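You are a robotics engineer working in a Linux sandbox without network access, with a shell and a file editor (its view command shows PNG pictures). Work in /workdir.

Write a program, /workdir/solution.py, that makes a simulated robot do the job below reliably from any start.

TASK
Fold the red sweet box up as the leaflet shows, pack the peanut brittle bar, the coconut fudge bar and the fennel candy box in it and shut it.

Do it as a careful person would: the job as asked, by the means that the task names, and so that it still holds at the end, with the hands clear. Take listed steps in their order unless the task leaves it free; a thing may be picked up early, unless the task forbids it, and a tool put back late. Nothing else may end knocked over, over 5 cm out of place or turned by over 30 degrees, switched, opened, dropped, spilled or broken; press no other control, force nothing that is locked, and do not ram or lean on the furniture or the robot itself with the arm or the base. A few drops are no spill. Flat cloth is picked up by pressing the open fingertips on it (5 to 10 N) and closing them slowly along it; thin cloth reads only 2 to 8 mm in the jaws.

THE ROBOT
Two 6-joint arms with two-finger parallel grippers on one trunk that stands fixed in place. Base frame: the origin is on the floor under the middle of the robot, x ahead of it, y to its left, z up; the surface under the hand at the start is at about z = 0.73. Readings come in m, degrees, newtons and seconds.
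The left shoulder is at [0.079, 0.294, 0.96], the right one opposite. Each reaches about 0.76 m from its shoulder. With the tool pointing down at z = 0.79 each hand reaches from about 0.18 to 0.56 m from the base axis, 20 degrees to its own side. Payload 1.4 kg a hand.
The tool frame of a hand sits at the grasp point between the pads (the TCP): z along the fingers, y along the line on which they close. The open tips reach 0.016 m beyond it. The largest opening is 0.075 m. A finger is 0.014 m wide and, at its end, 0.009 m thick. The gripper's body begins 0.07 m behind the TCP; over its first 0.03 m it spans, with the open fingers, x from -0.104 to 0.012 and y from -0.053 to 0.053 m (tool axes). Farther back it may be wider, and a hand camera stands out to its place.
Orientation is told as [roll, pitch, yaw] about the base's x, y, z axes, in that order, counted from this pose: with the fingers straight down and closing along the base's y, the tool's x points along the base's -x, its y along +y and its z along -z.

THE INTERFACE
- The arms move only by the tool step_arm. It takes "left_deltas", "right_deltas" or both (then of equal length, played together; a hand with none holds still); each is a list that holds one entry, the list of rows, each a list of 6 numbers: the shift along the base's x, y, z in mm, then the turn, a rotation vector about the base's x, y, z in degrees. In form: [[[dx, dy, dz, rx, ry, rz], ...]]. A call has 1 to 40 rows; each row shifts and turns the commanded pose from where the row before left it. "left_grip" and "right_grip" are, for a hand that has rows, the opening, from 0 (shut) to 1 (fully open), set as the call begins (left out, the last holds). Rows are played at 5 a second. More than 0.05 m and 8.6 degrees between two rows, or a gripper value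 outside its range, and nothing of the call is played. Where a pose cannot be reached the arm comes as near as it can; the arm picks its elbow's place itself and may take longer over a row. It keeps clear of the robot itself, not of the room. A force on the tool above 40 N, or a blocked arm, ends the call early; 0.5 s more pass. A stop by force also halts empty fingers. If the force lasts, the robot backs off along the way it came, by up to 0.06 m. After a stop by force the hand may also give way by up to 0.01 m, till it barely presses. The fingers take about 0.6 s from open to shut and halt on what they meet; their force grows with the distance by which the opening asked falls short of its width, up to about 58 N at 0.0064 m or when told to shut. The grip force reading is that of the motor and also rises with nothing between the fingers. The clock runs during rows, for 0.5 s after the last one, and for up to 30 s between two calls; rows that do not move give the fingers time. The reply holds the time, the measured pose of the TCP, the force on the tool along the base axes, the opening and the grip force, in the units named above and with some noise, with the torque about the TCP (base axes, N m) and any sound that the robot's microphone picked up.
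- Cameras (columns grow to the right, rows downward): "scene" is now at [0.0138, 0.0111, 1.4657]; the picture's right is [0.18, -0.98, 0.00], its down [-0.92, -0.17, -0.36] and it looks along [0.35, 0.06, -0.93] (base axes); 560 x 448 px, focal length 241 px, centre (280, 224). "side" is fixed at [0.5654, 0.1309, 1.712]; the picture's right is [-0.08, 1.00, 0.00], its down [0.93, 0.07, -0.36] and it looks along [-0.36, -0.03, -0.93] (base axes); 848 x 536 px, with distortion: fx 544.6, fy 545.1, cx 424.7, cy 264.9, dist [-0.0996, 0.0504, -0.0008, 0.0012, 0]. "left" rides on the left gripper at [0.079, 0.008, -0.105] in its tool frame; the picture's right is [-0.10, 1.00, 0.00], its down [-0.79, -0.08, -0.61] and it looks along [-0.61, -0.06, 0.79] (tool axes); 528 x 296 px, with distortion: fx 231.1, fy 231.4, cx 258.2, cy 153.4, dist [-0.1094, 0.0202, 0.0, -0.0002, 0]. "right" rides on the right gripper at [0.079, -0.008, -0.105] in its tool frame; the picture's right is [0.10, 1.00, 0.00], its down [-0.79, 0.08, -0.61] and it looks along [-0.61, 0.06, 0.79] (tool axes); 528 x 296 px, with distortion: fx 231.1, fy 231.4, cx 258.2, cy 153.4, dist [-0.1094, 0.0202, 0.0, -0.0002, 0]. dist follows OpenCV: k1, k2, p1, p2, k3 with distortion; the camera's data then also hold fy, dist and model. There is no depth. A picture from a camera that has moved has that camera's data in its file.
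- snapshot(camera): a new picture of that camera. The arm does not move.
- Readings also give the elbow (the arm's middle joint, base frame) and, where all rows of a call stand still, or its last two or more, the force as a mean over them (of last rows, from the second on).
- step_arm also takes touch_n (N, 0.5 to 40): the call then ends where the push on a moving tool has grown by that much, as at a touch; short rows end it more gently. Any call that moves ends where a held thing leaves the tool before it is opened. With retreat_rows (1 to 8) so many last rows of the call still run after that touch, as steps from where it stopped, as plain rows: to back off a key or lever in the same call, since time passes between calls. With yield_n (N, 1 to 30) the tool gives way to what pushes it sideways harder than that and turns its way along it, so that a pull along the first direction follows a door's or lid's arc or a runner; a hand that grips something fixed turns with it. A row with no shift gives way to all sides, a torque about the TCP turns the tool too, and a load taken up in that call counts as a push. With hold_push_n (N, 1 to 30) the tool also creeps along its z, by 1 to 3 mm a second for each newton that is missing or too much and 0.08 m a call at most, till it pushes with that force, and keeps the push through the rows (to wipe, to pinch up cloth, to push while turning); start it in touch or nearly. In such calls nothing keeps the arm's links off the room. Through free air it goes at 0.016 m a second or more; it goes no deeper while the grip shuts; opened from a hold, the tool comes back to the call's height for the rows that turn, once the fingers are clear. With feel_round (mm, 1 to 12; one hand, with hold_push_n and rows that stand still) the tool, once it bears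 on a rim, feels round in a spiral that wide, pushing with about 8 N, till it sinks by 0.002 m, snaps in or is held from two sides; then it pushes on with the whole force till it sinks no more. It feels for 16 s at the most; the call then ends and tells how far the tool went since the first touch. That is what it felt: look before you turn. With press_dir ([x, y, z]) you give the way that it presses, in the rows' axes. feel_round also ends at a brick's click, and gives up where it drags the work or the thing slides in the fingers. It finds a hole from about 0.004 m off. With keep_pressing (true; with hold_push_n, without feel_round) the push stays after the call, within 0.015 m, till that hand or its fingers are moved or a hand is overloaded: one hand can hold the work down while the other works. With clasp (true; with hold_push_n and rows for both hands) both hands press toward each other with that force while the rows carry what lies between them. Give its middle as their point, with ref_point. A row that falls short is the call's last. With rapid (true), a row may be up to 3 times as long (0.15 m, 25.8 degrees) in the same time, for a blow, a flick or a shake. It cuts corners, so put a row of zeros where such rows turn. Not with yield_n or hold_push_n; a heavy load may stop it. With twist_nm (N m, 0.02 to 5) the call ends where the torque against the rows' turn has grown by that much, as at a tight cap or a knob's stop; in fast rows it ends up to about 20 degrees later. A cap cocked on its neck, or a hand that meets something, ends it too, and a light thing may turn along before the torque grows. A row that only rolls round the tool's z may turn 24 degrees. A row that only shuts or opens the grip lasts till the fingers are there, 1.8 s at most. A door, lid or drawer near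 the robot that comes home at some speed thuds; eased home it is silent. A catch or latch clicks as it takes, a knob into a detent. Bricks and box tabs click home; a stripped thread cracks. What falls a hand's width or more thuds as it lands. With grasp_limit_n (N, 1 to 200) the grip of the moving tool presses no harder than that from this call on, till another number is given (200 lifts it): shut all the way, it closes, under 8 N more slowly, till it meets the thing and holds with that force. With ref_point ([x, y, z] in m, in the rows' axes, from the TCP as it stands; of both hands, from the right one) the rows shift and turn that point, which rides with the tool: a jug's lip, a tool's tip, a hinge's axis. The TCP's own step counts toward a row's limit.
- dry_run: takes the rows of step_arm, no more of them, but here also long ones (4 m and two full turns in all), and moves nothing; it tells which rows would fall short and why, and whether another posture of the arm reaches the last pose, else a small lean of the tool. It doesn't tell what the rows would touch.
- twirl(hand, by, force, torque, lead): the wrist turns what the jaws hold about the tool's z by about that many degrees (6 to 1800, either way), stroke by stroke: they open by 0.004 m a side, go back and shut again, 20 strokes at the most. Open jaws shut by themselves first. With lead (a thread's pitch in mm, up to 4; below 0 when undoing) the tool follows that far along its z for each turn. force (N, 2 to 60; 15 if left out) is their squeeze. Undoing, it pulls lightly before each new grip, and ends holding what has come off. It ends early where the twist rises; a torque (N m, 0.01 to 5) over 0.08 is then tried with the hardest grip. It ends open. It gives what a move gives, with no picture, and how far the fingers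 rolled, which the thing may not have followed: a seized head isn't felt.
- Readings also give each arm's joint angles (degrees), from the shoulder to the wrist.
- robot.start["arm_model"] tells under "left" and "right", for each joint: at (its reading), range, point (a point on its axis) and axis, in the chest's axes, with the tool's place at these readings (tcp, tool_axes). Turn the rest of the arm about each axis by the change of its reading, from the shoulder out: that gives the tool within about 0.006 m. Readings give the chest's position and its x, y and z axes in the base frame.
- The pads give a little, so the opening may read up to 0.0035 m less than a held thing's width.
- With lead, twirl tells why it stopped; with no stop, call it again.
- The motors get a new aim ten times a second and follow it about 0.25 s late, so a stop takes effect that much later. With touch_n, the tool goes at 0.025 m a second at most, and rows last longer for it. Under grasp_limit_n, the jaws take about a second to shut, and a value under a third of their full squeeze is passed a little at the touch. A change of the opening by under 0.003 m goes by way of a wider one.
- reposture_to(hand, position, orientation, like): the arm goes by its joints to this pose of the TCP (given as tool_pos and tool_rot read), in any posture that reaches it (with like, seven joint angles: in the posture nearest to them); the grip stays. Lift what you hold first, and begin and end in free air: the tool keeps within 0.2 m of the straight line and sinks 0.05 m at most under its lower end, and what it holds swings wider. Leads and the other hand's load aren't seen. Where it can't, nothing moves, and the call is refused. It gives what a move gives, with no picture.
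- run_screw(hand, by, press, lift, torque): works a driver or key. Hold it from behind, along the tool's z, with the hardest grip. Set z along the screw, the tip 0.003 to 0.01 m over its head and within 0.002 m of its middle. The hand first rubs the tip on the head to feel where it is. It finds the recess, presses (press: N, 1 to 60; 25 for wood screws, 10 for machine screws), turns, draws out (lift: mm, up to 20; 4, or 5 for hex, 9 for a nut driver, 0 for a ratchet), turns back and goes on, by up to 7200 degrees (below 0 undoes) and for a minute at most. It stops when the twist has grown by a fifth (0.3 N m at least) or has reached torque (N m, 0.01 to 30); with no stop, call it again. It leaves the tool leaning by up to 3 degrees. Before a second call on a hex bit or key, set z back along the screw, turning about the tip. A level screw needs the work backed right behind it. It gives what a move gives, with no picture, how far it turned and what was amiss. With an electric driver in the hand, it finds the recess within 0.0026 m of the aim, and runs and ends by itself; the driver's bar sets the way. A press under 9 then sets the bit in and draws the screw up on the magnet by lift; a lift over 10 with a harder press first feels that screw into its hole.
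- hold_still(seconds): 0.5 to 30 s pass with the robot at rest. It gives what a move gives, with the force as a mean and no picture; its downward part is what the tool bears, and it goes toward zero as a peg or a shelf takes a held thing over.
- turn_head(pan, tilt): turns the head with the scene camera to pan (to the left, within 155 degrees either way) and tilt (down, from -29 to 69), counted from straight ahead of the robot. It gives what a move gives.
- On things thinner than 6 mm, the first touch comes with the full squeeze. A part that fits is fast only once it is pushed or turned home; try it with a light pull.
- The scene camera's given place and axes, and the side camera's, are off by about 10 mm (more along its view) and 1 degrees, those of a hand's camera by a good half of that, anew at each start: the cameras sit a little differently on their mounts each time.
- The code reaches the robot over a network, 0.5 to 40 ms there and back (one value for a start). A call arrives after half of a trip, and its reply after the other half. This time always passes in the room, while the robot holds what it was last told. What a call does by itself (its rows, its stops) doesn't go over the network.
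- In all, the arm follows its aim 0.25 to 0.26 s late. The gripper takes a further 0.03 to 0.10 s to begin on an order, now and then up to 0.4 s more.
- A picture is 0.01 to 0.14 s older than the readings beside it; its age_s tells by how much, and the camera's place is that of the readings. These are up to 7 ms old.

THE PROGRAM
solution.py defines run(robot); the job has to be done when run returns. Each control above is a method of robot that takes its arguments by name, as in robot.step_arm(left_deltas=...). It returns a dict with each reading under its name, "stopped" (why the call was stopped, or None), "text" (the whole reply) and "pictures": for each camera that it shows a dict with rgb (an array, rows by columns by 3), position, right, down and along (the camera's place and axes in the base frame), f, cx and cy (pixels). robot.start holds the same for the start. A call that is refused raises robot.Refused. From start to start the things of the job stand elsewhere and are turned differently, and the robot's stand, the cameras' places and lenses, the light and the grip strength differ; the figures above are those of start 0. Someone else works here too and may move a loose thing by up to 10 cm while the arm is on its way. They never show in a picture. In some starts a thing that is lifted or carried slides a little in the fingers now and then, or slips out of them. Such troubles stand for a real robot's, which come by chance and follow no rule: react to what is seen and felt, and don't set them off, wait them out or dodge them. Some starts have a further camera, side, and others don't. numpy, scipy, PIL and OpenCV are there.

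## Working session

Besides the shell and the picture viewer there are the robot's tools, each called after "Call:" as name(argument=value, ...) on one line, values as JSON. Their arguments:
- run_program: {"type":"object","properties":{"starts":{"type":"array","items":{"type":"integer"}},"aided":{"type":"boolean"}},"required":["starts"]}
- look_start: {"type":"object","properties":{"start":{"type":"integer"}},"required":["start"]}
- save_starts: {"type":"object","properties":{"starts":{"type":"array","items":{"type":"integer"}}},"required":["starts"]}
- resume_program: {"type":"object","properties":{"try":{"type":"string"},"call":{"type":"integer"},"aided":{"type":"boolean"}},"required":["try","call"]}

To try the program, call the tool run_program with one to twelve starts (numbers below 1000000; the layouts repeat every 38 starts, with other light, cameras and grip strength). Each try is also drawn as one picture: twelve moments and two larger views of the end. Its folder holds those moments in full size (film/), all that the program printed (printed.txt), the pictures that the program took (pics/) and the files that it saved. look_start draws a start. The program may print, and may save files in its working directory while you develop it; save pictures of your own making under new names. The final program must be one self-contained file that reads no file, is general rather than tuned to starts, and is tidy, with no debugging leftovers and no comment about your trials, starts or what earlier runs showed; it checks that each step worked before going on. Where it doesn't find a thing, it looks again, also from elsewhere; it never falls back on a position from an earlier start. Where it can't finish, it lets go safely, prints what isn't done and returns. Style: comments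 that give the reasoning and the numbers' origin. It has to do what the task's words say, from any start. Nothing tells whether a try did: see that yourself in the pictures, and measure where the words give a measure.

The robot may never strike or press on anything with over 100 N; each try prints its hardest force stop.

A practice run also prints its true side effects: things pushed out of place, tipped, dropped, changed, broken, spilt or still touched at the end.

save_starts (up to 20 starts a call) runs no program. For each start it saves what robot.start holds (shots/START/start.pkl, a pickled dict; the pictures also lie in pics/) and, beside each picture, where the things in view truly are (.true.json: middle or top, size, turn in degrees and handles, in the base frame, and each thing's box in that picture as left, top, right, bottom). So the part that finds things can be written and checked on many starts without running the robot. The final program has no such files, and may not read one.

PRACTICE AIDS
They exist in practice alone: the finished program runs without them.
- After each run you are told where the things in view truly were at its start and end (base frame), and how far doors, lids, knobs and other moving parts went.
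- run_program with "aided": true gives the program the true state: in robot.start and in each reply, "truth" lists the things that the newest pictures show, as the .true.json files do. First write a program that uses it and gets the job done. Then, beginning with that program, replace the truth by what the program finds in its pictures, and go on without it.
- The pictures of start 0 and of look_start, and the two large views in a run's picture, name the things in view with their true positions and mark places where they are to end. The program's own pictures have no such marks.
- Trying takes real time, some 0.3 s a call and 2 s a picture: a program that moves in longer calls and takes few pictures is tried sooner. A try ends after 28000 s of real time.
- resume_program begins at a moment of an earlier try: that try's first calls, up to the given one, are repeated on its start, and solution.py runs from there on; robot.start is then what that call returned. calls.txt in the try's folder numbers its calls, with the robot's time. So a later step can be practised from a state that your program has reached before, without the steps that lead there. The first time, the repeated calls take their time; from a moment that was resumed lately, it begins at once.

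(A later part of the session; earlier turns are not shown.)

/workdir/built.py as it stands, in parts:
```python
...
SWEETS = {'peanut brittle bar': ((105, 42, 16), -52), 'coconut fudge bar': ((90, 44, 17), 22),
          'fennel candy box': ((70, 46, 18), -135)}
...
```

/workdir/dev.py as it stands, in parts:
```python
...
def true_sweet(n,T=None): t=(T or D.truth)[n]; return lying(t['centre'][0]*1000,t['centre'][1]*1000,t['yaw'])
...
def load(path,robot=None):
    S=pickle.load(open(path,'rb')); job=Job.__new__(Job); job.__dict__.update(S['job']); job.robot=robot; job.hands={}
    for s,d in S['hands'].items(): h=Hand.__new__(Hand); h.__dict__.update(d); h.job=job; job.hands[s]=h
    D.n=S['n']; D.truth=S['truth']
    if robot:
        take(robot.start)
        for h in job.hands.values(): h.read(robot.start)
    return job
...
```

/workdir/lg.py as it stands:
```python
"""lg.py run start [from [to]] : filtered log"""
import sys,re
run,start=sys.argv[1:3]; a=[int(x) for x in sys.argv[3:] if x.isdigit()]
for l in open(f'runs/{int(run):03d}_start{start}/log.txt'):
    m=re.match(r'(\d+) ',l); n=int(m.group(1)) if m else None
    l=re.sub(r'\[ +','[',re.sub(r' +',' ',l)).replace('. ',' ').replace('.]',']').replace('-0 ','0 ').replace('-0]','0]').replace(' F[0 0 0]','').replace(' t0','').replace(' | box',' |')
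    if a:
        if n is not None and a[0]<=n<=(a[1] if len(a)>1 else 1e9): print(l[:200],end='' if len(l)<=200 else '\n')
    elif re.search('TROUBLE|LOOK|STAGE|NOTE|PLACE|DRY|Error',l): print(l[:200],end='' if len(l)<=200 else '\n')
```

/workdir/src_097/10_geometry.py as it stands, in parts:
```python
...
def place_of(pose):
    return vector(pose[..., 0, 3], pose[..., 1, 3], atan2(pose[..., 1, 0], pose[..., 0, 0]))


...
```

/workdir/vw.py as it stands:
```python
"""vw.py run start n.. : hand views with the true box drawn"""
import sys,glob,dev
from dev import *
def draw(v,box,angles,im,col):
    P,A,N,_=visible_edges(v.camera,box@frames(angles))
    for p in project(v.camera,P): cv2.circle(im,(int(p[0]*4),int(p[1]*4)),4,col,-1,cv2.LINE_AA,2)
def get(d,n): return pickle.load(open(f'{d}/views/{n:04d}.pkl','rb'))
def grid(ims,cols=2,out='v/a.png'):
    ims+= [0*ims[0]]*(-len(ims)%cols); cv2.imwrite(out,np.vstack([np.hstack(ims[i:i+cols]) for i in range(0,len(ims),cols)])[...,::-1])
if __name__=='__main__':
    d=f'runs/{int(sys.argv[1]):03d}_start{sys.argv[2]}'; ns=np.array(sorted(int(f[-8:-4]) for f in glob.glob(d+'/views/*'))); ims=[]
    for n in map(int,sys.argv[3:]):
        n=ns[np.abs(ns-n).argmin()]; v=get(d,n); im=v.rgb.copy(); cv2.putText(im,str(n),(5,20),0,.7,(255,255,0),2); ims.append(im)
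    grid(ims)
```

View /workdir/v/b.png

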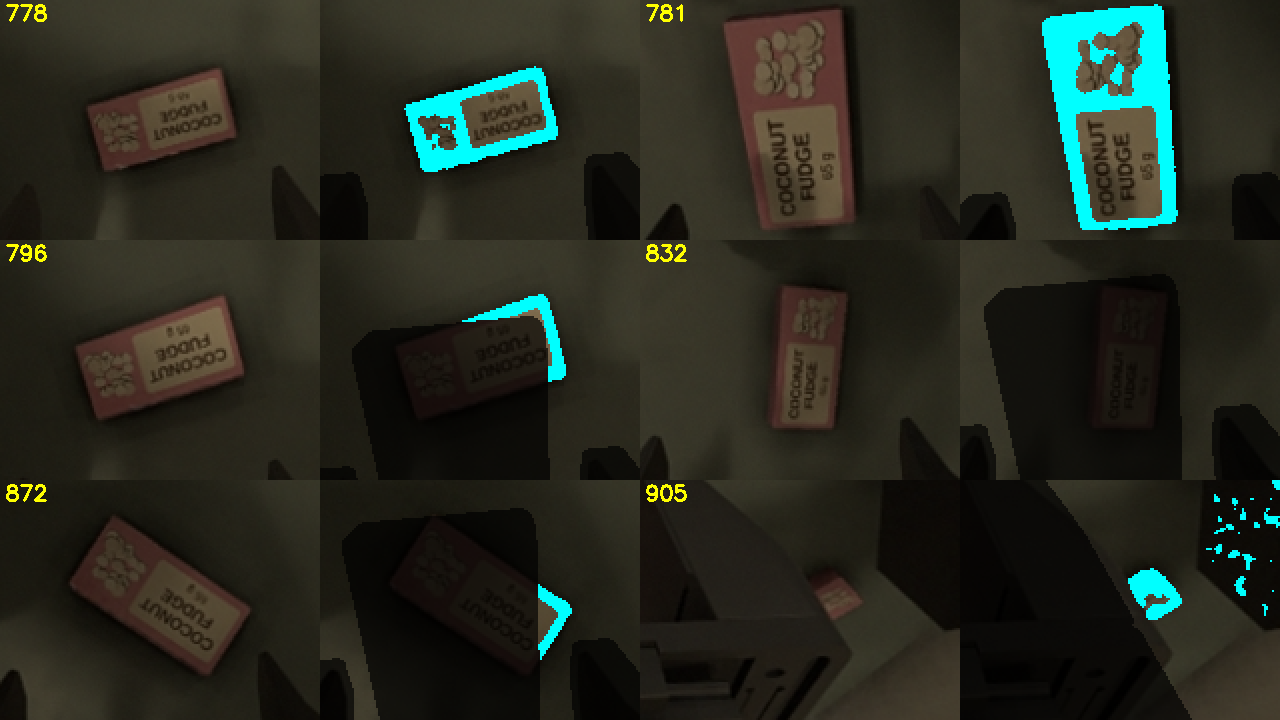

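View /workdir/v/a.png

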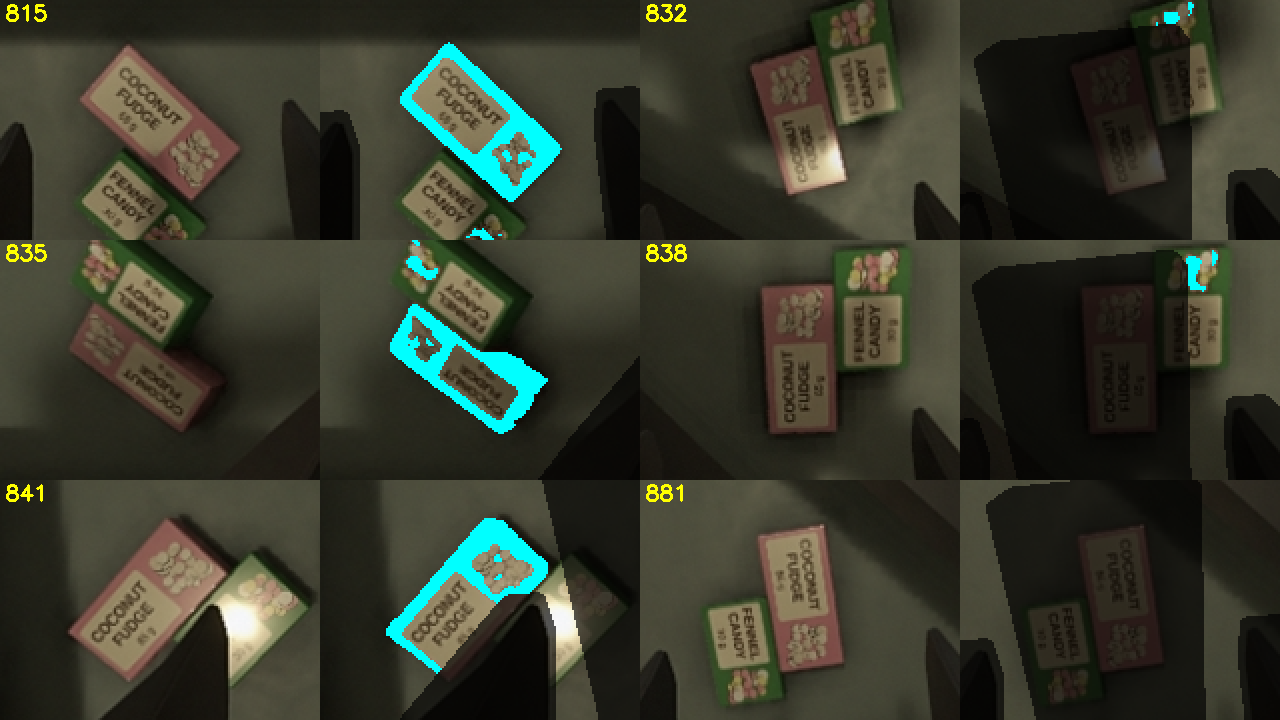

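```bash
cd /workdir; python3 lg.py 97 18 236 250 | cut -c1-150;  python3 lg.py 97 18 301 316 | cut -c1-150; python3 lg.py 97 18 371 404 | cut -c1-150; python3 - <<'E'
import dev,glob
from dev import *
last=None
for f in sorted(glob.glob('runs/097_start18/st/*')):
    j=load(f); s=str([np.rint(place_of(j.G@true_sweet(n))) for n in SWEETS])
    if s!=last: print(f[-8:],s,[np.rint(place_of(j.sweets[n])) for n in SWEETS])
    last=s
E
```

```text
236 440s LOOK 1v 217 0.94 0.005 cpu0.5 [359.2 -176.5 -2.1] err [-1.8 0.6 0.2] {} 
236 440s TRY fold_back() 4
236 440s PLACE [285 -80 -18] right [12]
238 446s travel:689 l [327 -29 102] err[-1 -1 1][0 0 0] w75.2 |[1.9 -0.6 0 ] t18
241 450s travel:689 l [331 10 72] err[0 -1 -1][0 0 0] w75.2 |[1.9 -0.6 0 ] t18
243 451s transfer:1841 l [331 9 27] err[0 -1 0][0 0 0] w67.9 |[1.8 -0.6 -0.2] t18
244 453s transfer:1842 l [333 10 1] err[2 -1 -2][0 0 0] w67.9 |[1.8 -0.6 -0.2] t18
245 455s transfer:1843 l [328 11 3] err[-3 0 1][0 0 0] w38.0 |[1.8 -0.6 -0.2] t18
246 456s transfer:1844 l [328 12 52] err[-2 1 4][0 0 0] w10.9 |[1.8 -0.6 -0.2] t18
248 461s travel:689 l [580 20 53] err[4 -1 1][0 0 0] w0.0 |[1.8 -0.6 -0.2] t18
248 461s PRINT trouble: the fennel candy box slipped out
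248 461s TROUBLE Trouble('the fennel candy box slipped out') ['counted:128', 'fold_back:2107', 'arrange:1685', 'make_way:1910', 'set_aside:1896', 'tra
250 462s retreat:714 l [578 21 52] err[2 0 0][0 0 0] w0.0 |[1.8 -0.6 -0.2] t18
301 571s LOOK 2v 434 0.94 0.004 cpu2.5 [346.2 -129.6 3.9] err [0 -0.5 0 ] {} 
301 571s STAGE fold_ear(1,back)
301 571s TRY fold_ear(1,back) 1
301 571s PLACE [345.7 -129.6 3.9] right [12]
303 579s travel:689 r [-266 40 180] err[0 3 -1][0 0 0] w74.6 |[0 0.5 0 ]
306 587s travel:689 r [216 -67 283] err[0 3 3][1 0 0] w74.6 |[0 0.5 0 ]
308 592s travel:689 l [288 -11 72] err[0 -2 -1][-1 0 0] w74.9 |[0 0.5 0 ]
310 594s transfer:1841 l [287 -11 27] err[-1 -1 0][0 0 0] w68.0 |[0 0.5 0 ]
311 595s transfer:1842 l [289 -12 17] err[1 -2 14][0 -1 0] w68.1 |[0 0.5 0 ]
312 597s transfer:1843 l [294 -11 17] err[7 -2 14][0 -2 0] w56.1 |[0 0.5 0 ]
313 598s transfer:1844 l [288 -6 49] err[0 3 2][0 0 0] w36.4 |[0 0.5 0 ]
315 603s travel:689 l [527 90 51] err[3 0 -1][0 0 0] w0.2 |[0 0.5 0 ]
315 603s PRINT trouble: the fennel candy box slipped out
315 603s TROUBLE Trouble('the fennel candy box slipped out') ['counted:128', 'fold_ear:17', 'fold_ear:2131', 'arrange:1685', 'make_way:1910', 'set_asi
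371 709s LOOK 2v 400 0.91 0.000 cpu2.3 [347.2 -129.6 4.2] err [0.4 -0.3 -0.1] {} 
371 709s STAGE fold_ear(-1,back)
371 709s TRY fold_ear(-1,back) 1
371 709s PLACE [405 -20 30] left [4.8]
372 715s retreat:714 l [49 -58 45] err[-1 1 -1][0 0 0] w2.8 |[-0.4 0.3 0.1]
373 716s retreat:715 l [51 -58 46] err[1 1 0][0 0 0] w26.2 |[-0.4 0.3 0.1]
374 718s retreat:719 l [85 -57 98] err[-1 2 2][0 0 0] w26.2 |[-0.4 0.3 0.1]
376 722s travel:689 r [217 -73 282] err[1 -1 2][1 0 0] w75.0 |[-0.4 0.3 -0.2]
378 726s travel:689 l [313 -101 166] err[1 0 0][0 -1 0] w74.3 |[-0.4 0.3 0.1]
381 736s travel:689 l [310 -57 72] err[1 -2 -1][0 0 0] w74.3 |[-0.4 0.3 -0.2]
383 737s transfer:1841 l [310 -56 27] err[1 0 -1][0 0 0] w65.4 |[-0.4 0.3 -0.2]
384 738s transfer:1842 l [310 -58 19] err[1 -2 17][-1 0 0] w64.8 |[-0.4 0.3 -0.2]
385 741s transfer:1843 l [303 -49 18] err[-6 7 16][0 2 0] w36.0 |[-0.4 0.3 -0.2]
386 743s transfer:1844 l [308 -52 52] err[-1 4 4][1 0 0] w0.0 |[-0.4 0.3 -0.2]
386 743s PRINT trouble: the jaws missed the coconut fudge bar
386 743s TROUBLE Trouble('the jaws missed the coconut fudge bar') ['counted:128', 'fold_ear:17', 'fold_ear:2131', 'arrange:1685', 'make_way:1910', 'se
390 749s travel:689 l [90 23 284] err[1 2 -2][0 -1 0] w75.1 |[-0.4 0.3 -0.2]
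391 749s LOOK 1v 247 0.94 0.000 cpu1.4 [347.2 -129.6 3.9] err [-0.9 1.5 0.3] {} 
391 749s TRY fold_ear(-1,back) 2
391 749s PLACE [405 -20 30] left [4.8]
393 756s travel:689 l [349 -38 176] err[0 0 1][0 0 0] w75.1 |[0.8 -1.5 -0.3]
396 760s travel:689 l [308 -56 74] err[0 2 2][0 0 0] w75.1 |[0.8 -1.5 -0.3]
398 761s transfer:1841 l [307 -59 27] err[-1 -1 0][0 0 0] w66.0 |[0.8 -1.5 -0.3]
399 762s transfer:1842 l [309 -59 19] err[1 -1 16][-1 1 0] w65.6 |[0.8 -1.5 -0.3]
400 764s transfer:1843 l [302 -52 18] err[-6 6 16][0 2 0] w40.2 |[0.8 -1.5 -0.3]
401 766s transfer:1844 l [308 -56 50] err[0 3 2][1 0 0] w18.5 |[0.8 -1.5 -0.3]
403 771s travel:689 l [525 91 53] err[2 1 1][0 0 0] w0.2 |[0.8 -1.5 -0.3]
403 771s PRINT trouble: the coconut fudge bar slipped out
403 771s TROUBLE Trouble('the coconut fudge bar slipped out') ['counted:128', 'fold_ear:17', 'fold_ear:2131', 'arrange:1685', 'make_way:1910', 'set_as
0081.pkl [array([ 268.,  303., -105.]), array([267., 170.,  51.]), array([382., 156.,  67.])] [array([268., 303.,  75.]), array([267., 171.,  51.]), array([384., 156.,  67.])]
0258.pkl [array([ 268.,  303., -105.]), array([267., 170.,  51.]), array([314., 100.,  66.])] [array([268., 303.,  75.]), array([267., 171.,  51.]), array([382., 156.,  66.])]
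0301.pkl [array([ 268.,  303., -105.]), array([266., 171.,  51.]), array([313., 156.,  51.])] [array([268., 303.,  75.]), array([267., 171.,  51.]), array([382., 156.,  66.])]
0325.pkl [array([ 268.,  303., -105.]), array([270., 173.,  52.]), array([314., 156.,  52.])] [array([268., 303.,  75.]), array([267., 171.,  51.]), array([317., 157.,  52.])]
0391.pkl [array([ 268.,  303., -105.]), array([268., 174.,  52.]), array([313., 157.,  52.])] [array([268., 303.,  75.]), array([269., 174.,  53.]), array([317., 157.,  52.])]
0413.pkl [array([ 268.,  303., -105.]), array([267., 175.,  52.]), array([312., 157.,  52.])] [array([268., 303.,  75.]), array([ 268.,  174., -126.]), array([317., 157.,  52.])]
0442.pkl [array([ 267.,  315., -110.]), array([231., 219.,  48.]), array([283., 210.,  48.])] [array([268., 303.,  75.]), array([ 268.,  174., -126.]), array([317., 157.,  52.])]
0778.pkl [array([356., -65.,  75.]), array([231., 219.,  48.]), array([284., 210.,  48.])] [array([354., -66.,  76.]), array([ 268.,  174., -126.]), array([317., 157.,  52.])]
0795.pkl [array([356., -65.,  75.]), array([231., 219.,  48.]), array([286., 206.,  48.])] [array([356., -66.,  76.]), array([230., 220.,  47.]), array([317., 157.,  52.])]
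0829.pkl [array([307., -56.,  75.]), array([234., 215.,  48.]), array([286., 206.,  48.])] [array([305., -57.,  76.]), array([230., 219.,  47.]), array([317., 157.,  52.])]
```

```bash
cd /workdir; python3 lg.py 97 31 736 880 | grep -v travel | cut -c1-150; python3 vw.py 97 31 760 800 803 822 825 844 && echo ok
```

```text
736 1479s LOOK 2v 317 0.83 0.000 cpu0.8 [381.7 -153.5 2.2] err [0.8 0.2 -0.2] {'front ear': -4} 
736 1479s STAGE pack(peanutbrittlebar)
736 1479s TRY pack(peanutbrittlebar) 1
736 1479s PLACE [382 -154.3 2 ] right [12]
737 1486s retreat:714 l [49 -61 44] err[-1 0 -1][0 0 0] w2.3 |[0.2 -0.3 0.2]
738 1487s retreat:715 l [51 -62 44] err[1 -1 -1][0 0 0] w26.2 |[-0.8 -0.2 0.2]
739 1489s retreat:719 l [88 -59 93] err[2 2 -3][0 -1 0] w26.2 |[-0.8 -0.2 0.2]
748 1504s transfer:1841 r [399 -159 28] err[-3 -3 -1][0 1 -1] w63.9 |[-0.8 -0.2 0.2]
749 1505s transfer:1842 r [395 -161 2] err[-7 -6 -1][-1 2 0] w63.9 |[-0.8 -0.2 0.2]
750 1507s transfer:1843 r [401 -155 4] err[-1 0 1][0 1 -1] w41.2 |[-0.8 -0.2 0.2]
751 1508s transfer:1844 r [401 -155 49] err[-1 1 1][0 1 0] w41.3 |[-0.8 -0.2 0.2]
754 1518s transfer:1851 r [-10 4 32] err[-10 8 9][1 1 0] w41.3 lid=-4 |[-0.8 -0.2 0 ]
755 1519s transfer:1852 r [-10 6 31] err[-10 10 24][1 1 0] w41.3 |[-0.8 -0.2 0 ]
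756 1521s transfer:1861 r [-11 11 31] err[-11 15 24][2 2 0] w59.2 back=84 |[-1.9 -4.2 -0.8]
757 1522s transfer:1862 r [-2 -5 113] err[-2 -1 1][-1 0 0] w60.4 lid=-2 Lwing=-2 |[-0.9 -4.2 -0.8]
763 1529s LOOK 1v 212 0.86 0.000 cpu0.1 [377.7 -153.5 1.2] err [0.2 -3.2 0.7] {} 
763 1529s STAGE pack(coconutfudgebar)
763 1529s TRY pack(coconutfudgebar) 1
763 1529s PLACE [345 -80 -30] left [12]
766 1539s hold:1618 r [48 -60 46] err[-2 -3 0][-2 0 1] w34.0 |[-0.2 3.2 -0.7]
767 1540s shut_jaws:1489 r [49 -58 47] err[-1 0 1][-1 0 0] w2.2 front=91 |[-1.2 0.2 0.3] t1
768 1541s bend:1484 r [49 -61 46] err[-1 -2 1][-2 0 0] F[0 0 -2] w2.2 |[-0.3 -2.8 0.3]
769 1544s carry:1601 r [-63 -105 46] err[0 -2 1][-1 1 1] F[0 0 -2] w2.2 |[-76.2 -30.5 -31.7]
770 1544s carry:1604 r [49 -60 46] err[-1 -1 1][-1 0 0] F[0 0 -2] w2.2 |[-1.2 -2.4 0.5]
771 1545s retreat:714 r [50 -61 46] err[0 -2 1][-1 0 1] w2.2 |[-1.5 -3.7 0.5]
772 1546s retreat:715 r [51 -62 45] err[1 -3 -1][-1 -1 0] w26.4 |[-1 -4.6 0.5]
773 1548s retreat:719 r [84 -62 100] err[-1 -3 4][-1 0 0] w26.4 |[-1 -4.6 0.5]
776 1554s LOOK 1v 176 0.85 0.015 UNSOUND cpu1.5 [338.5 -75.7 -28.8] err [0.5 -0.6 0.1] {} 
779 1559s LOOK 2v 348 0.77 0.011 cpu0.3 [338.5 -75.7 -28.8] err [-0.1 -0.8 0.1] {} 
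788 1574s transfer:1841 l [268 40 24] err[0 0 -4][-1 0 0] w65.7 |[0.1 0.8 -0.1]
789 1575s transfer:1842 l [269 38 1] err[0 -2 -2][-1 0 0] w65.6 |[0.1 0.8 -0.1]
790 1577s transfer:1843 l [268 38 1] err[0 -2 -2][0 0 0] w43.6 |[0.1 0.8 -0.1]
791 1578s transfer:1844 l [269 38 43] err[0 -2 -5][-1 0 0] w43.6 |[0.1 0.8 -0.1]
794 1587s transfer:1851 l [3 -6 31] err[3 -2 -7][-1 0 0] w43.6 |[0.1 0.8 0.1] t1
795 1588s transfer:1852 l [1 -6 20] err[1 -2 -3][-1 -1 0] w43.6 |[-0.4 1.7 -0.1]
796 1589s transfer:1861 l [-1 -8 20] err[-1 -4 -3][-1 -1 0] w62.3 |[-0.3 -0.5 0.1]
797 1591s transfer:1862 l [2 -7 125] err[2 -3 -3][0 0 0] w62.3 |[-0.3 -0.5 0.9]
803 1598s LOOK 1v 145 0.72 0.004 cpu0.1 [337.5 -74.7 -27.8] err [2.9 -0.4 -0.8] {} 
803 1598s STAGE pack(fennelcandybox)
803 1598s TRY pack(fennelcandybox) 1
803 1598s PLACE [335.8 -77.1 -28.6] left [8.9]
813 1614s transfer:1841 l [234 218 30] err[2 -4 -2][-1 0 0] w68.1 |[-2.9 0.4 0.8]
814 1615s transfer:1842 l [232 222 7] err[0 0 0][0 0 0] w68.1 |[-2.9 0.4 0.8]
815 1617s transfer:1843 l [232 218 4] err[1 -3 -3][-1 0 0] w45.5 |[-2.9 0.4 0.8]
816 1619s transfer:1844 l [232 216 44] err[0 -6 -8][-2 0 0] w45.5 |[-2.9 0.4 0.8]
819 1625s transfer:1851 l [298 40 16] err[2 -8 -6][-2 1 0] w45.5 |[-2.9 0.4 0.8]
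820 1626s transfer:1852 l [298 47 5] err[2 -1 -2][-1 0 0] w45.5 |[-2.9 0.4 0.8]
821 1627s transfer:1861 l [299 47 5] err[2 -1 -2][-1 0 0] w64.3 |[-2.9 0.4 0.8]
822 1628s transfer:1862 l [300 48 76] err[4 0 -1][0 0 0] w64.3 |[-2.9 0.4 0.8]
825 1633s LOOK 1v 195 0.79 0.000 cpu0.2 [337.5 -74.7 -27.8] err [1.1 1.1 -0.6] {} 
825 1633s TRY pack(fennelcandybox) 2
825 1633s PLACE [337.9 -76.2 -28.4] left [10.8]
832 1645s transfer:1841 l [299 43 24] err[3 -2 -4][-1 0 0] w68.0 |[-1.1 -1.1 0.6]
833 1646s transfer:1842 l [299 44 1] err[3 -1 -2][-1 0 0] w67.9 |[-1.1 -1.1 0.6]
834 1648s transfer:1843 l [298 46 3] err[1 1 0][0 0 0] w45.3 |[-1.1 -1.1 0.6]
835 1650s transfer:1844 l [298 44 43] err[2 -1 -5][-1 0 0] w45.3 |[-1.1 -1.1 0.6]
838 1659s transfer:1851 l [-1 -8 51] err[-1 -4 -4][0 -1 0] w45.3 |[-1.1 -1.1 0.1]
839 1660s transfer:1852 l [0 -7 43] err[0 -3 3][0 -1 0] w45.3 |[-1.1 -1.1 0.1]
840 1661s transfer:1861 l [-1 -6 40] err[-1 -2 0][0 -1 0] w63.9 |[-1.1 -1.1 0.1]
841 1663s transfer:1862 l [3 -6 142] err[3 -2 -3][0 -1 0] w63.9 |[-1.1 -1.1 0.6]
847 1671s LOOK 1v 156 0.74 0.007 cpu0.1 [337.5 -74.7 -27.8] err [1.5 -0.2 -0.6] {} 
847 1671s STAGE fold_wing(1)
847 1671s TRY fold_wing(1) 1
847 1671s PLACE [336.6 -75.9 -28.5] right [8.2]
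850 1676s hold:1618 l [52 -62 42] err[2 -3 -4][0 -1 0] w33.9 |[-1.5 0.2 -0.4]
851 1678s shut_jaws:1489 l [51 -62 42] err[1 -3 -4][-1 -1 0] w2.5 |[-1.9 -3.4 0.6]
852 1678s bend:1484 l [52 -62 43] err[2 -3 -3][0 -1 0] F[0 0 -2] w2.5 |[-2.7 -3.8 0.6]
853 1679s arrange:1689 l [53 -61 42] err[3 -2 -3][0 -1 0] F[0 0 -8] w2.5 |[-2.7 -3.8 0.6]
856 1685s LOOK 1v 227 0.83 0.008 cpu0.2 [334.5 -71.7 -27.8] err [1.8 1.6 0.7] {'wing': 4} 
859 1687s LOOK 2v 397 0.71 0.017 UNSOUND cpu2.6 [334.5 -71.7 -27.8] err [-0.4 0.1 0.8] {'wing': 4} 
862 1694s LOOK 3v 542 0.70 0.022 UNSOUND cpu4.1 [334.5 -71.7 -27.8] err [-0.8 0 0.5] {} 
865 1701s LOOK 4v 681 0.69 0.025 UNSOUND cpu4.9 [334.5 -71.7 -27.8] err [-1 -0.4 0.6] {'wing': 4} 
867 1707s NOTE {'right hand out of reach, approached as far as the arm can': 'row 2 (row 2: the arm would meet the other arm; short by 0.004 m and 0.0
868 1708s LOOK 2v 298 0.74 0.030 UNSOUND cpu2.1 [334.5 -71.7 -27.8] err [-0.8 -0.6 0.1] {} 
871 1712s LOOK 3v 454 0.74 0.027 UNSOUND cpu4.4 [334.5 -71.7 -27.8] err [-0.7 0.2 -0.1] {} 
874 1719s LOOK 3v 438 0.75 0.028 UNSOUND cpu5.1 [334.5 -71.7 -27.8] err [-0.9 0.2 0 ] {} 
874 1719s PRINT trouble: the box does not look as it should
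874 1719s TROUBLE Trouble('the box does not look as it should') ['counted:128', 'fold_wing:2337', 'arrange:1692', 'look:1384']
876 1726s retreat:714 l [55 -58 42] err[4 -2 -3][-1 -1 0] w2.5 |[-2.3 -0.7 -0.7]
877 1727s retreat:715 l [54 -54 45] err[3 2 0][0 0 0] w26.3 |[-3.2 -1.1 -0.7]
878 1729s retreat:719 l [89 -55 94] err[3 -1 -2][0 -1 0] w26.3 |[-3.2 -1.1 -0.7]
ok
```

View /workdir/v/a.png

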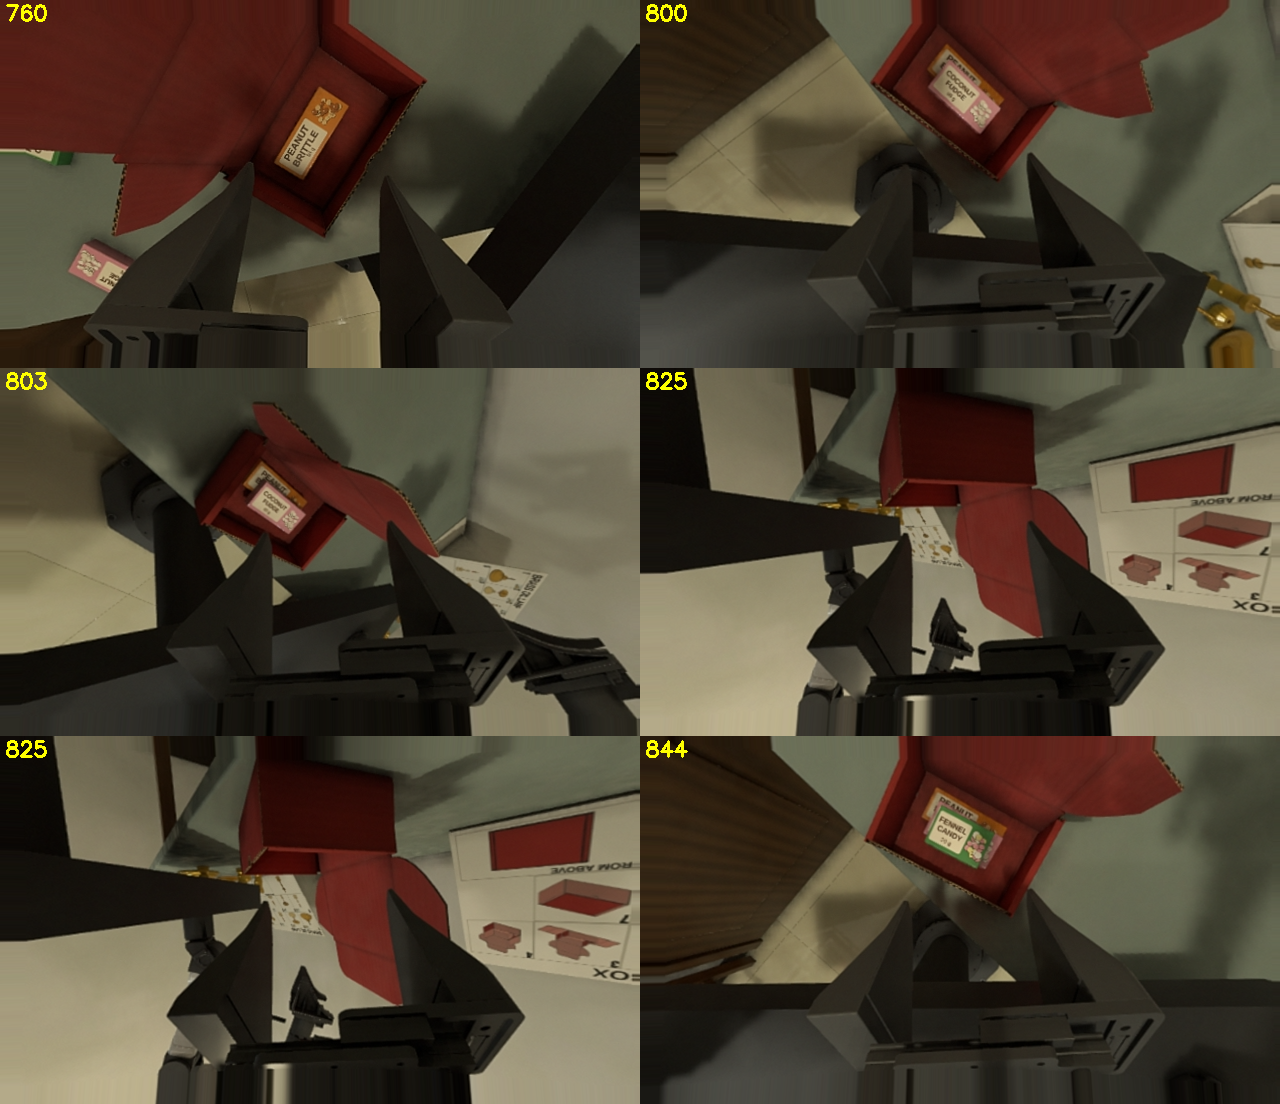

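```bash
cd /workdir; python3 lg.py 97 34 694 750 | cut -c1-250; python3 lg.py 97 12 297 312 | cut -c1-150;  python3 lg.py 97 12 355 480 | grep -v "retreat" | cut -c1-150
```

```text
694 1336s LOOK 2v 339 0.76 0.001 cpu4.4 [416.8 -161 -13 ] err [1.4 -0.5 0.7] {} 
694 1336s STAGE pack(peanutbrittlebar)
694 1336s TRY pack(peanutbrittlebar) 1
694 1336s PLACE [360 -80 -36] left [12]
696 1348s travel:689 r [211 -83 281] err[1 0 1][-1 0 0] w74.7 |[-0.2 -0.2 -0.7]
697 1351s carry:1601 l [136 -105 45] err[-1 1 -1][0 0 0] F[0 0 -2] w2.5 |[-66.6 -71 -23.7]
698 1352s carry:1604 l [49 -58 45] err[0 1 0][0 0 0] F[0 0 -2] w2.5 |[1.2 -0.1 -0.3]
699 1352s retreat:714 l [49 -59 44] err[0 0 -1][0 0 0] w2.5 |[1.2 -0.1 -0.3]
700 1354s retreat:715 l [49 -61 46] err[0 -3 0][0 0 0] w26.5 |[1.2 -0.1 -0.3]
701 1355s retreat:719 l [85 -59 97] err[0 -1 2][0 0 0] w26.5 |[1.2 -0.1 -0.3]
703 1358s travel:689 l [128 -5 195] err[1 -1 1][0 0 0] w75.0 |[1.2 -0.1 -0.3]
704 1358s LOOK 1v 159 0.68 0.000 cpu1.5 [360.9 -82 -36 ] err [1.9 -1.7 -0.8] {} 
706 1363s travel:689 l [302 -6 159] err[-2 -4 -1][0 0 0] w75.0 |[-1.9 1.7 0.8]
709 1365s travel:689 l [273 -1 152] err[-1 -2 -3][-1 0 0] w75.0 |[-1.9 1.7 0.8]
712 1375s travel:689 l [311 23 78] err[0 1 2][1 0 0] w75.0 |[-1.9 1.7 0.8]
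714 1376s transfer:1841 l [311 20 31] err[0 -2 0][0 0 0] w64.1 |[-1.9 1.7 0.8]
715 1378s transfer:1842 l [309 18 4] err[-2 -4 -1][-1 0 0] w64.1 |[-1.9 1.7 0.8]
716 1379s transfer:1843 l [311 23 5] err[0 1 0][1 0 0] w41.1 |[-1.9 1.7 0.8]
717 1381s transfer:1844 l [310 19 48] err[-1 -3 -3][-1 0 0] w41.3 |[-1.9 1.7 0.8]
719 1383s travel:689 l [257 5 53] err[-2 -3 -2][0 0 0] w41.3 |[-1.9 1.7 0.8]
720 1384s transfer:1851 l [258 6 20] err[-1 -2 0][0 0 0] w41.3 |[-1.9 1.7 0.8]
721 1385s transfer:1852 l [257 4 6] err[-2 -3 0][0 0 0] w41.3 |[-1.9 1.7 0.8]
722 1386s transfer:1861 l [257 7 5] err[-2 0 0][0 0 0] w60.2 |[-1.9 1.7 0.8]
723 1388s transfer:1862 l [261 6 74] err[2 -2 -2][0 0 0] w60.2 |[-1.9 1.7 0.8]
725 1392s travel:689 l [8 -41 278] err[0 -2 2][0 0 0] w75.1 |[-1.9 1.7 0.8]
726 1392s LOOK 1v 186 0.77 0.000 cpu0.2 [360.9 -82 -36 ] err [0.2 -0.1 -0.2] {} 
726 1392s TRY pack(peanutbrittlebar) 2
726 1392s PLACE [360.6 -82 -36.2] left [11.4]
728 1397s travel:689 l [190 -8 176] err[3 -2 -2][0 0 0] w75.1 |[-0.2 0.1 0.2]
732 1409s travel:689 l [257 4 73] err[-1 -2 0][0 0 0] w75.1 |[-0.2 0.1 0.2]
734 1410s transfer:1841 l [257 5 28] err[-1 -1 0][0 0 0] w64.2 |[-0.2 0.1 0.2]
735 1411s transfer:1842 l [256 6 3] err[-2 0 0][0 0 0] w64.2 |[-0.2 0.1 0.2]
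736 1413s transfer:1843 l [256 6 2] err[-1 0 -1][0 0 0] w41.7 |[-0.2 0.1 0.2]
737 1415s transfer:1844 l [258 4 45] err[0 -2 -3][0 0 0] w41.3 |[-0.2 0.1 0.2]
740 1429s travel:689 l [1 3 102] err[1 7 10][2 0 0] w41.3 |[2 0.5 -0.8] t1
741 1430s NOTE stopped in row 4 (left hand): the arm was blocked (forearm on something outside); the commanded pose is now the measured one {'the left forearm leant on something, up to 12 N': '', 'sto
741 1430s PRINT trouble: the left hand finds no clear way
741 1430s TROUBLE OutOfReach('the left hand finds no clear way') ['counted:128', 'pack:1934', 'transfer:1855', 'travel:693']
743 1438s retreat:714 l [-7 57 79] err[1 -5 -2][-1 0 0] w41.3 lid=5 base=17 |[5.4 5.3 1.6] t17
744 1439s retreat:715 l [-6 57 79] err[2 -5 -2][-1 0 0] w51.4 |[4.7 9.7 1.4] t17
745 1441s retreat:719 l [-1 42 142] err[0 -6 -2][-1 0 0] w51.4 base=0 |[-7.7 34.2 -12.8]
748 1447s travel:689 l [49 -10 261] err[1 1 -1][0 -1 0] w75.1 |[-7.7 34.2 -12.8]
749 1447s LOOK 1v 156 0.70 0.055 UNSOUND cpu1.4 [392.9 -96 -49 ] err [0.7 0 0.4] {} 
297 543s LOOK 2v 460 0.95 0.000 cpu2.9 [399.4 126.1 7.3] err [0.6 1.8 0.2] {} 
297 543s STAGE fold_ear(1,back)
297 543s TRY fold_ear(1,back) 1
299 556s travel:689 l [-49 -16 37] err[0 1 -1][0 0 0] w0.1 backear=-13 |[-0.6 -1.8 0.1]
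300 557s drag:1644 l [-52 -19 7] err[-2 0 1][0 0 0] w0.1 back=83 |[-0.6 -1.8 0.1]
301 558s drag:1645 l [-51 -21 4] err[-1 -1 1][0 0 0] F[0 0 -3] w0.1 |[-0.6 -1.8 0.1]
302 560s drag:1646 l [-53 31 5] err[6 -18 1][-4 -2 0] F[0 0 -3] w0.1 back=76 |[-0.5 31.4 6.6]
303 561s drag:1647 l [-51 30 6] err[2 -2 -2][-1 0 -1] w0.1 |[-0.5 31.4 6.6]
304 562s drag:1648 l [-52 37 43] err[1 -1 -1][0 0 1] w0.1 |[-0.5 31.4 6.8]
304 562s PRINT trouble: the box had to be towed
304 562s TROUBLE Trouble('the box had to be towed') ['counted:128', 'fold_ear:16', 'tow:1657']
306 563s retreat:714 l [-49 5 45] err[-1 1 2][0 0 0] w0.1 |[-5 -3.3 6.8]
307 565s retreat:715 l [-47 3 42] err[1 -1 -1][0 0 0] w26.1 |[-5 -3.3 6.8]
308 566s retreat:719 l [-49 11 109] err[0 0 2][0 0 0] w26.1 |[-5 -3.3 6.8]
311 577s travel:689 l [104 -10 217] err[1 1 0][0 0 0] w75.0 |[-5 -3.3 6.8]
312 577s LOOK 1v 211 0.93 0.001 cpu0.4 [432.4 130.3 14.3] err [0.2 -1.7 -0.7] {} 
312 577s TRY fold_ear(1,back) 2
312 577s PLACE [405 120 0] right [12]
355 668s travel:689 r [144 -38 202] err[0 1 1][0 0 0] w75.0 |[-1.2 0.6 0.3]
358 672s travel:689 r [128 -9 83] err[0 -1 -2][0 0 0] w75.0 |[-1.2 0.6 -0.2]
359 672s LOOK 2v 306 0.86 0.000 cpu4.3 [408.4 123.1 -0.1] err [1 0.3 0.2] {'front ear': -4} 
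359 672s STAGE fold_ear(-1,back)
359 672s TRY fold_ear(-1,back) 1
359 672s PLACE [408.7 122.1 0 ] left [6.6]
364 688s travel:689 r [471 -120 284] err[-1 -1 4][0 0 0] w75.0 |[-1 -0.3 0.3]
366 692s travel:689 l [277 86 144] err[-1 -1 -2][0 0 0] w75.3 |[-1 -0.3 0.3]
369 696s travel:689 l [211 112 73] err[0 -1 0][0 0 0] w75.3 base=11 |[-1 0.6 -0.7] t11
371 698s transfer:1841 l [211 114 28] err[0 1 0][0 0 0] w68.2 base=24 |[-1.1 1.6 -0.7] t24
372 699s transfer:1842 l [210 113 2] err[-1 0 -1][0 0 0] w68.2 base=41 |[-1.3 2.3 -0.7] t41
373 701s transfer:1843 l [210 114 2] err[-1 1 0][0 0 0] w45.7 lid=1 base=67 |[1 -1.2 0.3] t67
374 702s transfer:1844 l [210 113 46] err[-1 0 -2][-1 0 1] w45.2 |[1 -1.2 0.3] t67
376 705s travel:689 l [278 112 52] err[1 0 -1][0 0 0] w45.2 |[1 -1.2 0.3] t67
377 706s transfer:1851 l [279 111 17] err[1 0 -1][0 0 0] w45.2 |[1 -1.2 0.3] t67
378 707s transfer:1852 l [278 107 2] err[0 -4 0][-1 0 0] w45.2 |[1 -1.2 0.3] t67
379 708s transfer:1861 l [278 111 1] err[0 0 -1][0 0 0] w64.0 |[1 -1.2 0.3] t67
380 710s transfer:1862 l [277 113 73] err[0 1 0][0 0 0] w64.0 |[1 -1.2 0.3] t67
382 716s travel:689 l [104 26 241] err[2 1 1][0 0 0] w75.0 |[1 -1.2 0.3] t67
383 716s LOOK 1v 197 0.77 0.000 cpu0.4 [407.5 121.1 0.3] err [0.6 0 0.5] {'front ear': -4} 
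385 721s travel:689 l [231 -115 282] err[0 -1 2][0 0 0] w75.0 |[-0.6 0 -0.5] t67
387 725s travel:689 r [81 53 171] err[-1 0 1][0 0 0] w33.8 |[-0.3 0 -0.1] t67
388 727s hold:1618 r [49 56 131] err[-1 3 3][0 0 0] w33.8 front=92 back=74 |[-6.4 -2.9 -0.3] t68
389 728s shut_jaws:1489 r [42 58 138] err[-8 4 10][1 2 1] w0.0 back=72 base=65 |[-7.3 -3.1 -0.1] t65
389 728s PRINT trouble: the jaws missed the card
389 728s TROUBLE Trouble('the jaws missed the card') ['counted:128', 'fold_ear:17', 'fold_ear:2131', 'arrange:1688', 'hold:1619', 'shut_jaws:1491']
396 738s travel:689 r [151 100 161] err[0 0 1][0 0 0] w74.7 |[-4.9 -3.8 0.5] t72
397 738s LOOK 1v 206 0.90 0.002 cpu1.3 [403.7 125.4 1.3] err [0.6 -0.6 -0.4] {'front ear': -4} 
399 742s travel:689 r [171 164 100] err[1 1 0][0 0 0] w74.7 |[-0.6 0.6 0.4] t72
400 742s LOOK 2v 444 0.89 0.004 cpu4.5 [403.7 125.4 1.3] err [0.3 -0.8 -0.4] {'front ear': -4} 
400 742s TRY fold_ear(-1,back) 2
400 742s PLACE [402.9 125 1 ] left [6.7]
402 754s travel:689 r [472 -121 281] err[-1 0 1][0 0 0] w74.7 Lbackear=-3 |[-0.4 0.8 0.4] t72
404 758s travel:689 l [202 106 167] err[0 1 0][0 0 0] w75.0 |[-0.4 0.8 0.4] t72
407 766s travel:689 l [142 60 140] err[1 0 -2][0 0 0] w75.0 |[-0.4 0.8 0.4] t72
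408 766s LOOK 1v 248 0.89 0.019 UNSOUND cpu5.4 [403.7 125.4 1.3] err [0.4 0.1 -0.8] {'front ear': -4} 
410 778s travel:689 l [19 -17 237] err[0 0 0][0 0 0] w75.0 |[-0.6 0.8 0 ] t72
411 778s LOOK 2v 347 0.82 0.016 UNSOUND cpu12.8 [403.7 125.6 1 ] err [1.7 0.3 -0.1] {'front ear': -4} 
413 794s travel:689 l [76 158 245] err[0 0 -1][0 0 0] w75.0 |[-0.4 0.8 0.4] t72
414 794s LOOK 3v 594 0.87 0.007 cpu1.6 [403.7 125.4 1.3] err [0.8 0.4 -0.6] {'front ear': 8} 
416 802s travel:689 l [226 -111 282] err[-1 0 2][0 0 0] w75.0 |[-0.8 -0.4 0.6] t72
418 806s travel:689 r [83 67 167] err[1 0 0][0 0 0] w34.2 |[-1 -0.4 0.3] t72
419 807s hold:1618 r [48 69 132] err[-2 4 7][1 1 0] w34.2 back=83 base=82 |[-11.6 -11.3 0.7] t82
420 808s shut_jaws:1489 r [48 68 129] err[-2 3 3][0 1 0] w0.0 wing=0 |[-10.4 -13.3 1 ] t82
420 808s PRINT trouble: the jaws missed the card
420 808s TROUBLE Trouble('the jaws missed the card') ['counted:128', 'fold_ear:17', 'fold_ear:2131', 'arrange:1688', 'hold:1619', 'shut_jaws:1491']
427 817s travel:689 r [170 149 152] err[0 1 -1][0 0 0] w74.7 |[-10.6 -13.4 0.6] t86
428 817s LOOK 1v 225 0.93 0.001 cpu0.4 [390.5 135.1 1.3] err [0.7 0.4 0.1] {'front ear': 8} 
430 822s travel:689 r [40 64 197] err[0 0 -1][0 0 0] w74.7 |[-0.6 -0.4 0.1] t86
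431 822s LOOK 2v 396 0.85 0.000 cpu3.7 [390.5 134.9 1.5] err [0.6 0.6 -0.1] {'front ear': 8} 
431 822s TRY fold_ear(-1,back) 3
431 822s PLACE [391.1 134.3 1.3] left [6.7]
433 832s travel:689 r [83 97 163] err[1 1 1][0 0 0] w34.8 |[-0.6 -0.6 0.1] t86
434 834s hold:1618 r [50 98 125] err[0 4 5][0 0 0] w34.8 back=89 base=89 |[-9.1 -3.6 -0.3] t89
435 835s shut_jaws:1489 r [48 100 126] err[-2 6 5][1 1 0] w0.0 |[-14.9 -14.4 -3 ] t88
435 835s PRINT trouble: the jaws missed the card
435 835s TROUBLE Trouble('the jaws missed the card') ['counted:128', 'fold_ear:17', 'fold_ear:2131', 'arrange:1688', 'hold:1619', 'shut_jaws:1491']
442 843s travel:689 r [152 190 128] err[0 0 0][0 0 0] w74.4 |[-15 -14.4 -3 ] t89
443 843s LOOK 1v 229 0.89 0.000 cpu1.5 [376.3 149 -1.7] err [1.7 -0.1 -0.1] {'front ear': 5} 
445 852s travel:689 r [126 93 145] err[1 -1 -3][-1 0 0] w74.4 |[-1.7 0.1 0.1] t89
446 852s LOOK 2v 447 0.85 0.002 cpu2.8 [376.3 149 -1.7] err [1.4 0.3 -0.2] {'front ear': 5} 
446 852s TRY fold_ear(-1,back) 4
446 852s PLACE [376.6 147.6 -1.8] left [8.8]
448 860s travel:689 r [83 100 156] err[1 -1 -5][-1 0 0] w34.6 |[-1.7 -0.3 -0.1] t89
449 862s hold:1618 r [48 106 125] err[-2 5 7][1 1 0] w34.6 |[-10.4 -1.6 0.1] t90
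450 863s shut_jaws:1489 r [48 105 123] err[-2 5 4][1 1 0] w0.0 back=92 base=91 |[-10.5 -0.7 0.1] t91
450 863s PRINT trouble: the jaws missed the card
450 863s TROUBLE Trouble('the jaws missed the card') ['counted:128', 'fold_ear:17', 'fold_ear:2131', 'arrange:1688', 'hold:1619', 'shut_jaws:1491']
457 871s travel:689 r [155 190 123] err[1 1 1][0 0 0] w74.4 |[-13.2 -5.6 -1.8] t89
458 871s LOOK 1v 233 0.88 0.000 cpu1.3 [371.4 161 -3.7] err [1.8 -1.5 0.5] {} 
460 877s travel:689 r [86 77 205] err[-1 1 0][0 0 0] w74.4 |[-1.4 1.5 -0.1] t89
461 877s LOOK 2v 447 0.84 0.000 cpu2.8 [371.4 160.6 -3.3] err [0.9 -0.7 -0.2] {'front ear': -17} WRONG
461 877s TRY fold_ear(-1,back) 5
461 877s PLACE [390 60 -6] left [12]
463 886s travel:689 r [83 105 160] err[1 1 0][0 0 0] w34.2 |[-0.9 0.7 0.2] t89
464 887s hold:1618 r [51 105 124] err[1 3 6][0 1 0] w34.2 base=91 |[-7 0.2 0.2] t91
465 889s shut_jaws:1489 r [48 105 123] err[-2 3 5][1 1 0] w0.0 back=92 |[-7.3 0.2 -0.1] t92
465 889s PRINT trouble: the jaws missed the card
465 889s TROUBLE Trouble('the jaws missed the card') ['counted:128', 'fold_ear:17', 'fold_ear:2131', 'arrange:1686', 'bring:1677', 'hold:1619', 'shut_
472 897s travel:689 r [151 210 81] err[1 1 0][0 0 0] w74.8 |[-7.3 0.2 -0.2] t90
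473 897s LOOK 1v 212 0.89 0.010 cpu0.5 [371.3 167 -3.7] err [2.7 0.1 0.3] {'front ear': -17} WRONG
475 901s travel:689 r [88 187 153] err[0 0 -1][0 0 0] w74.8 |[-2.7 -0.1 -0.3] t90
476 901s LOOK 2v 394 0.87 0.002 cpu2.4 [371.3 167 -3.7] err [0.8 -0.5 0 ] {'front ear': -17} WRONG
478 905s PRINT Not done: fold in the back ears, fold in the front ears, lock the side walls, pack the peanut brittle bar, pack the coconut fudge bar, 
```

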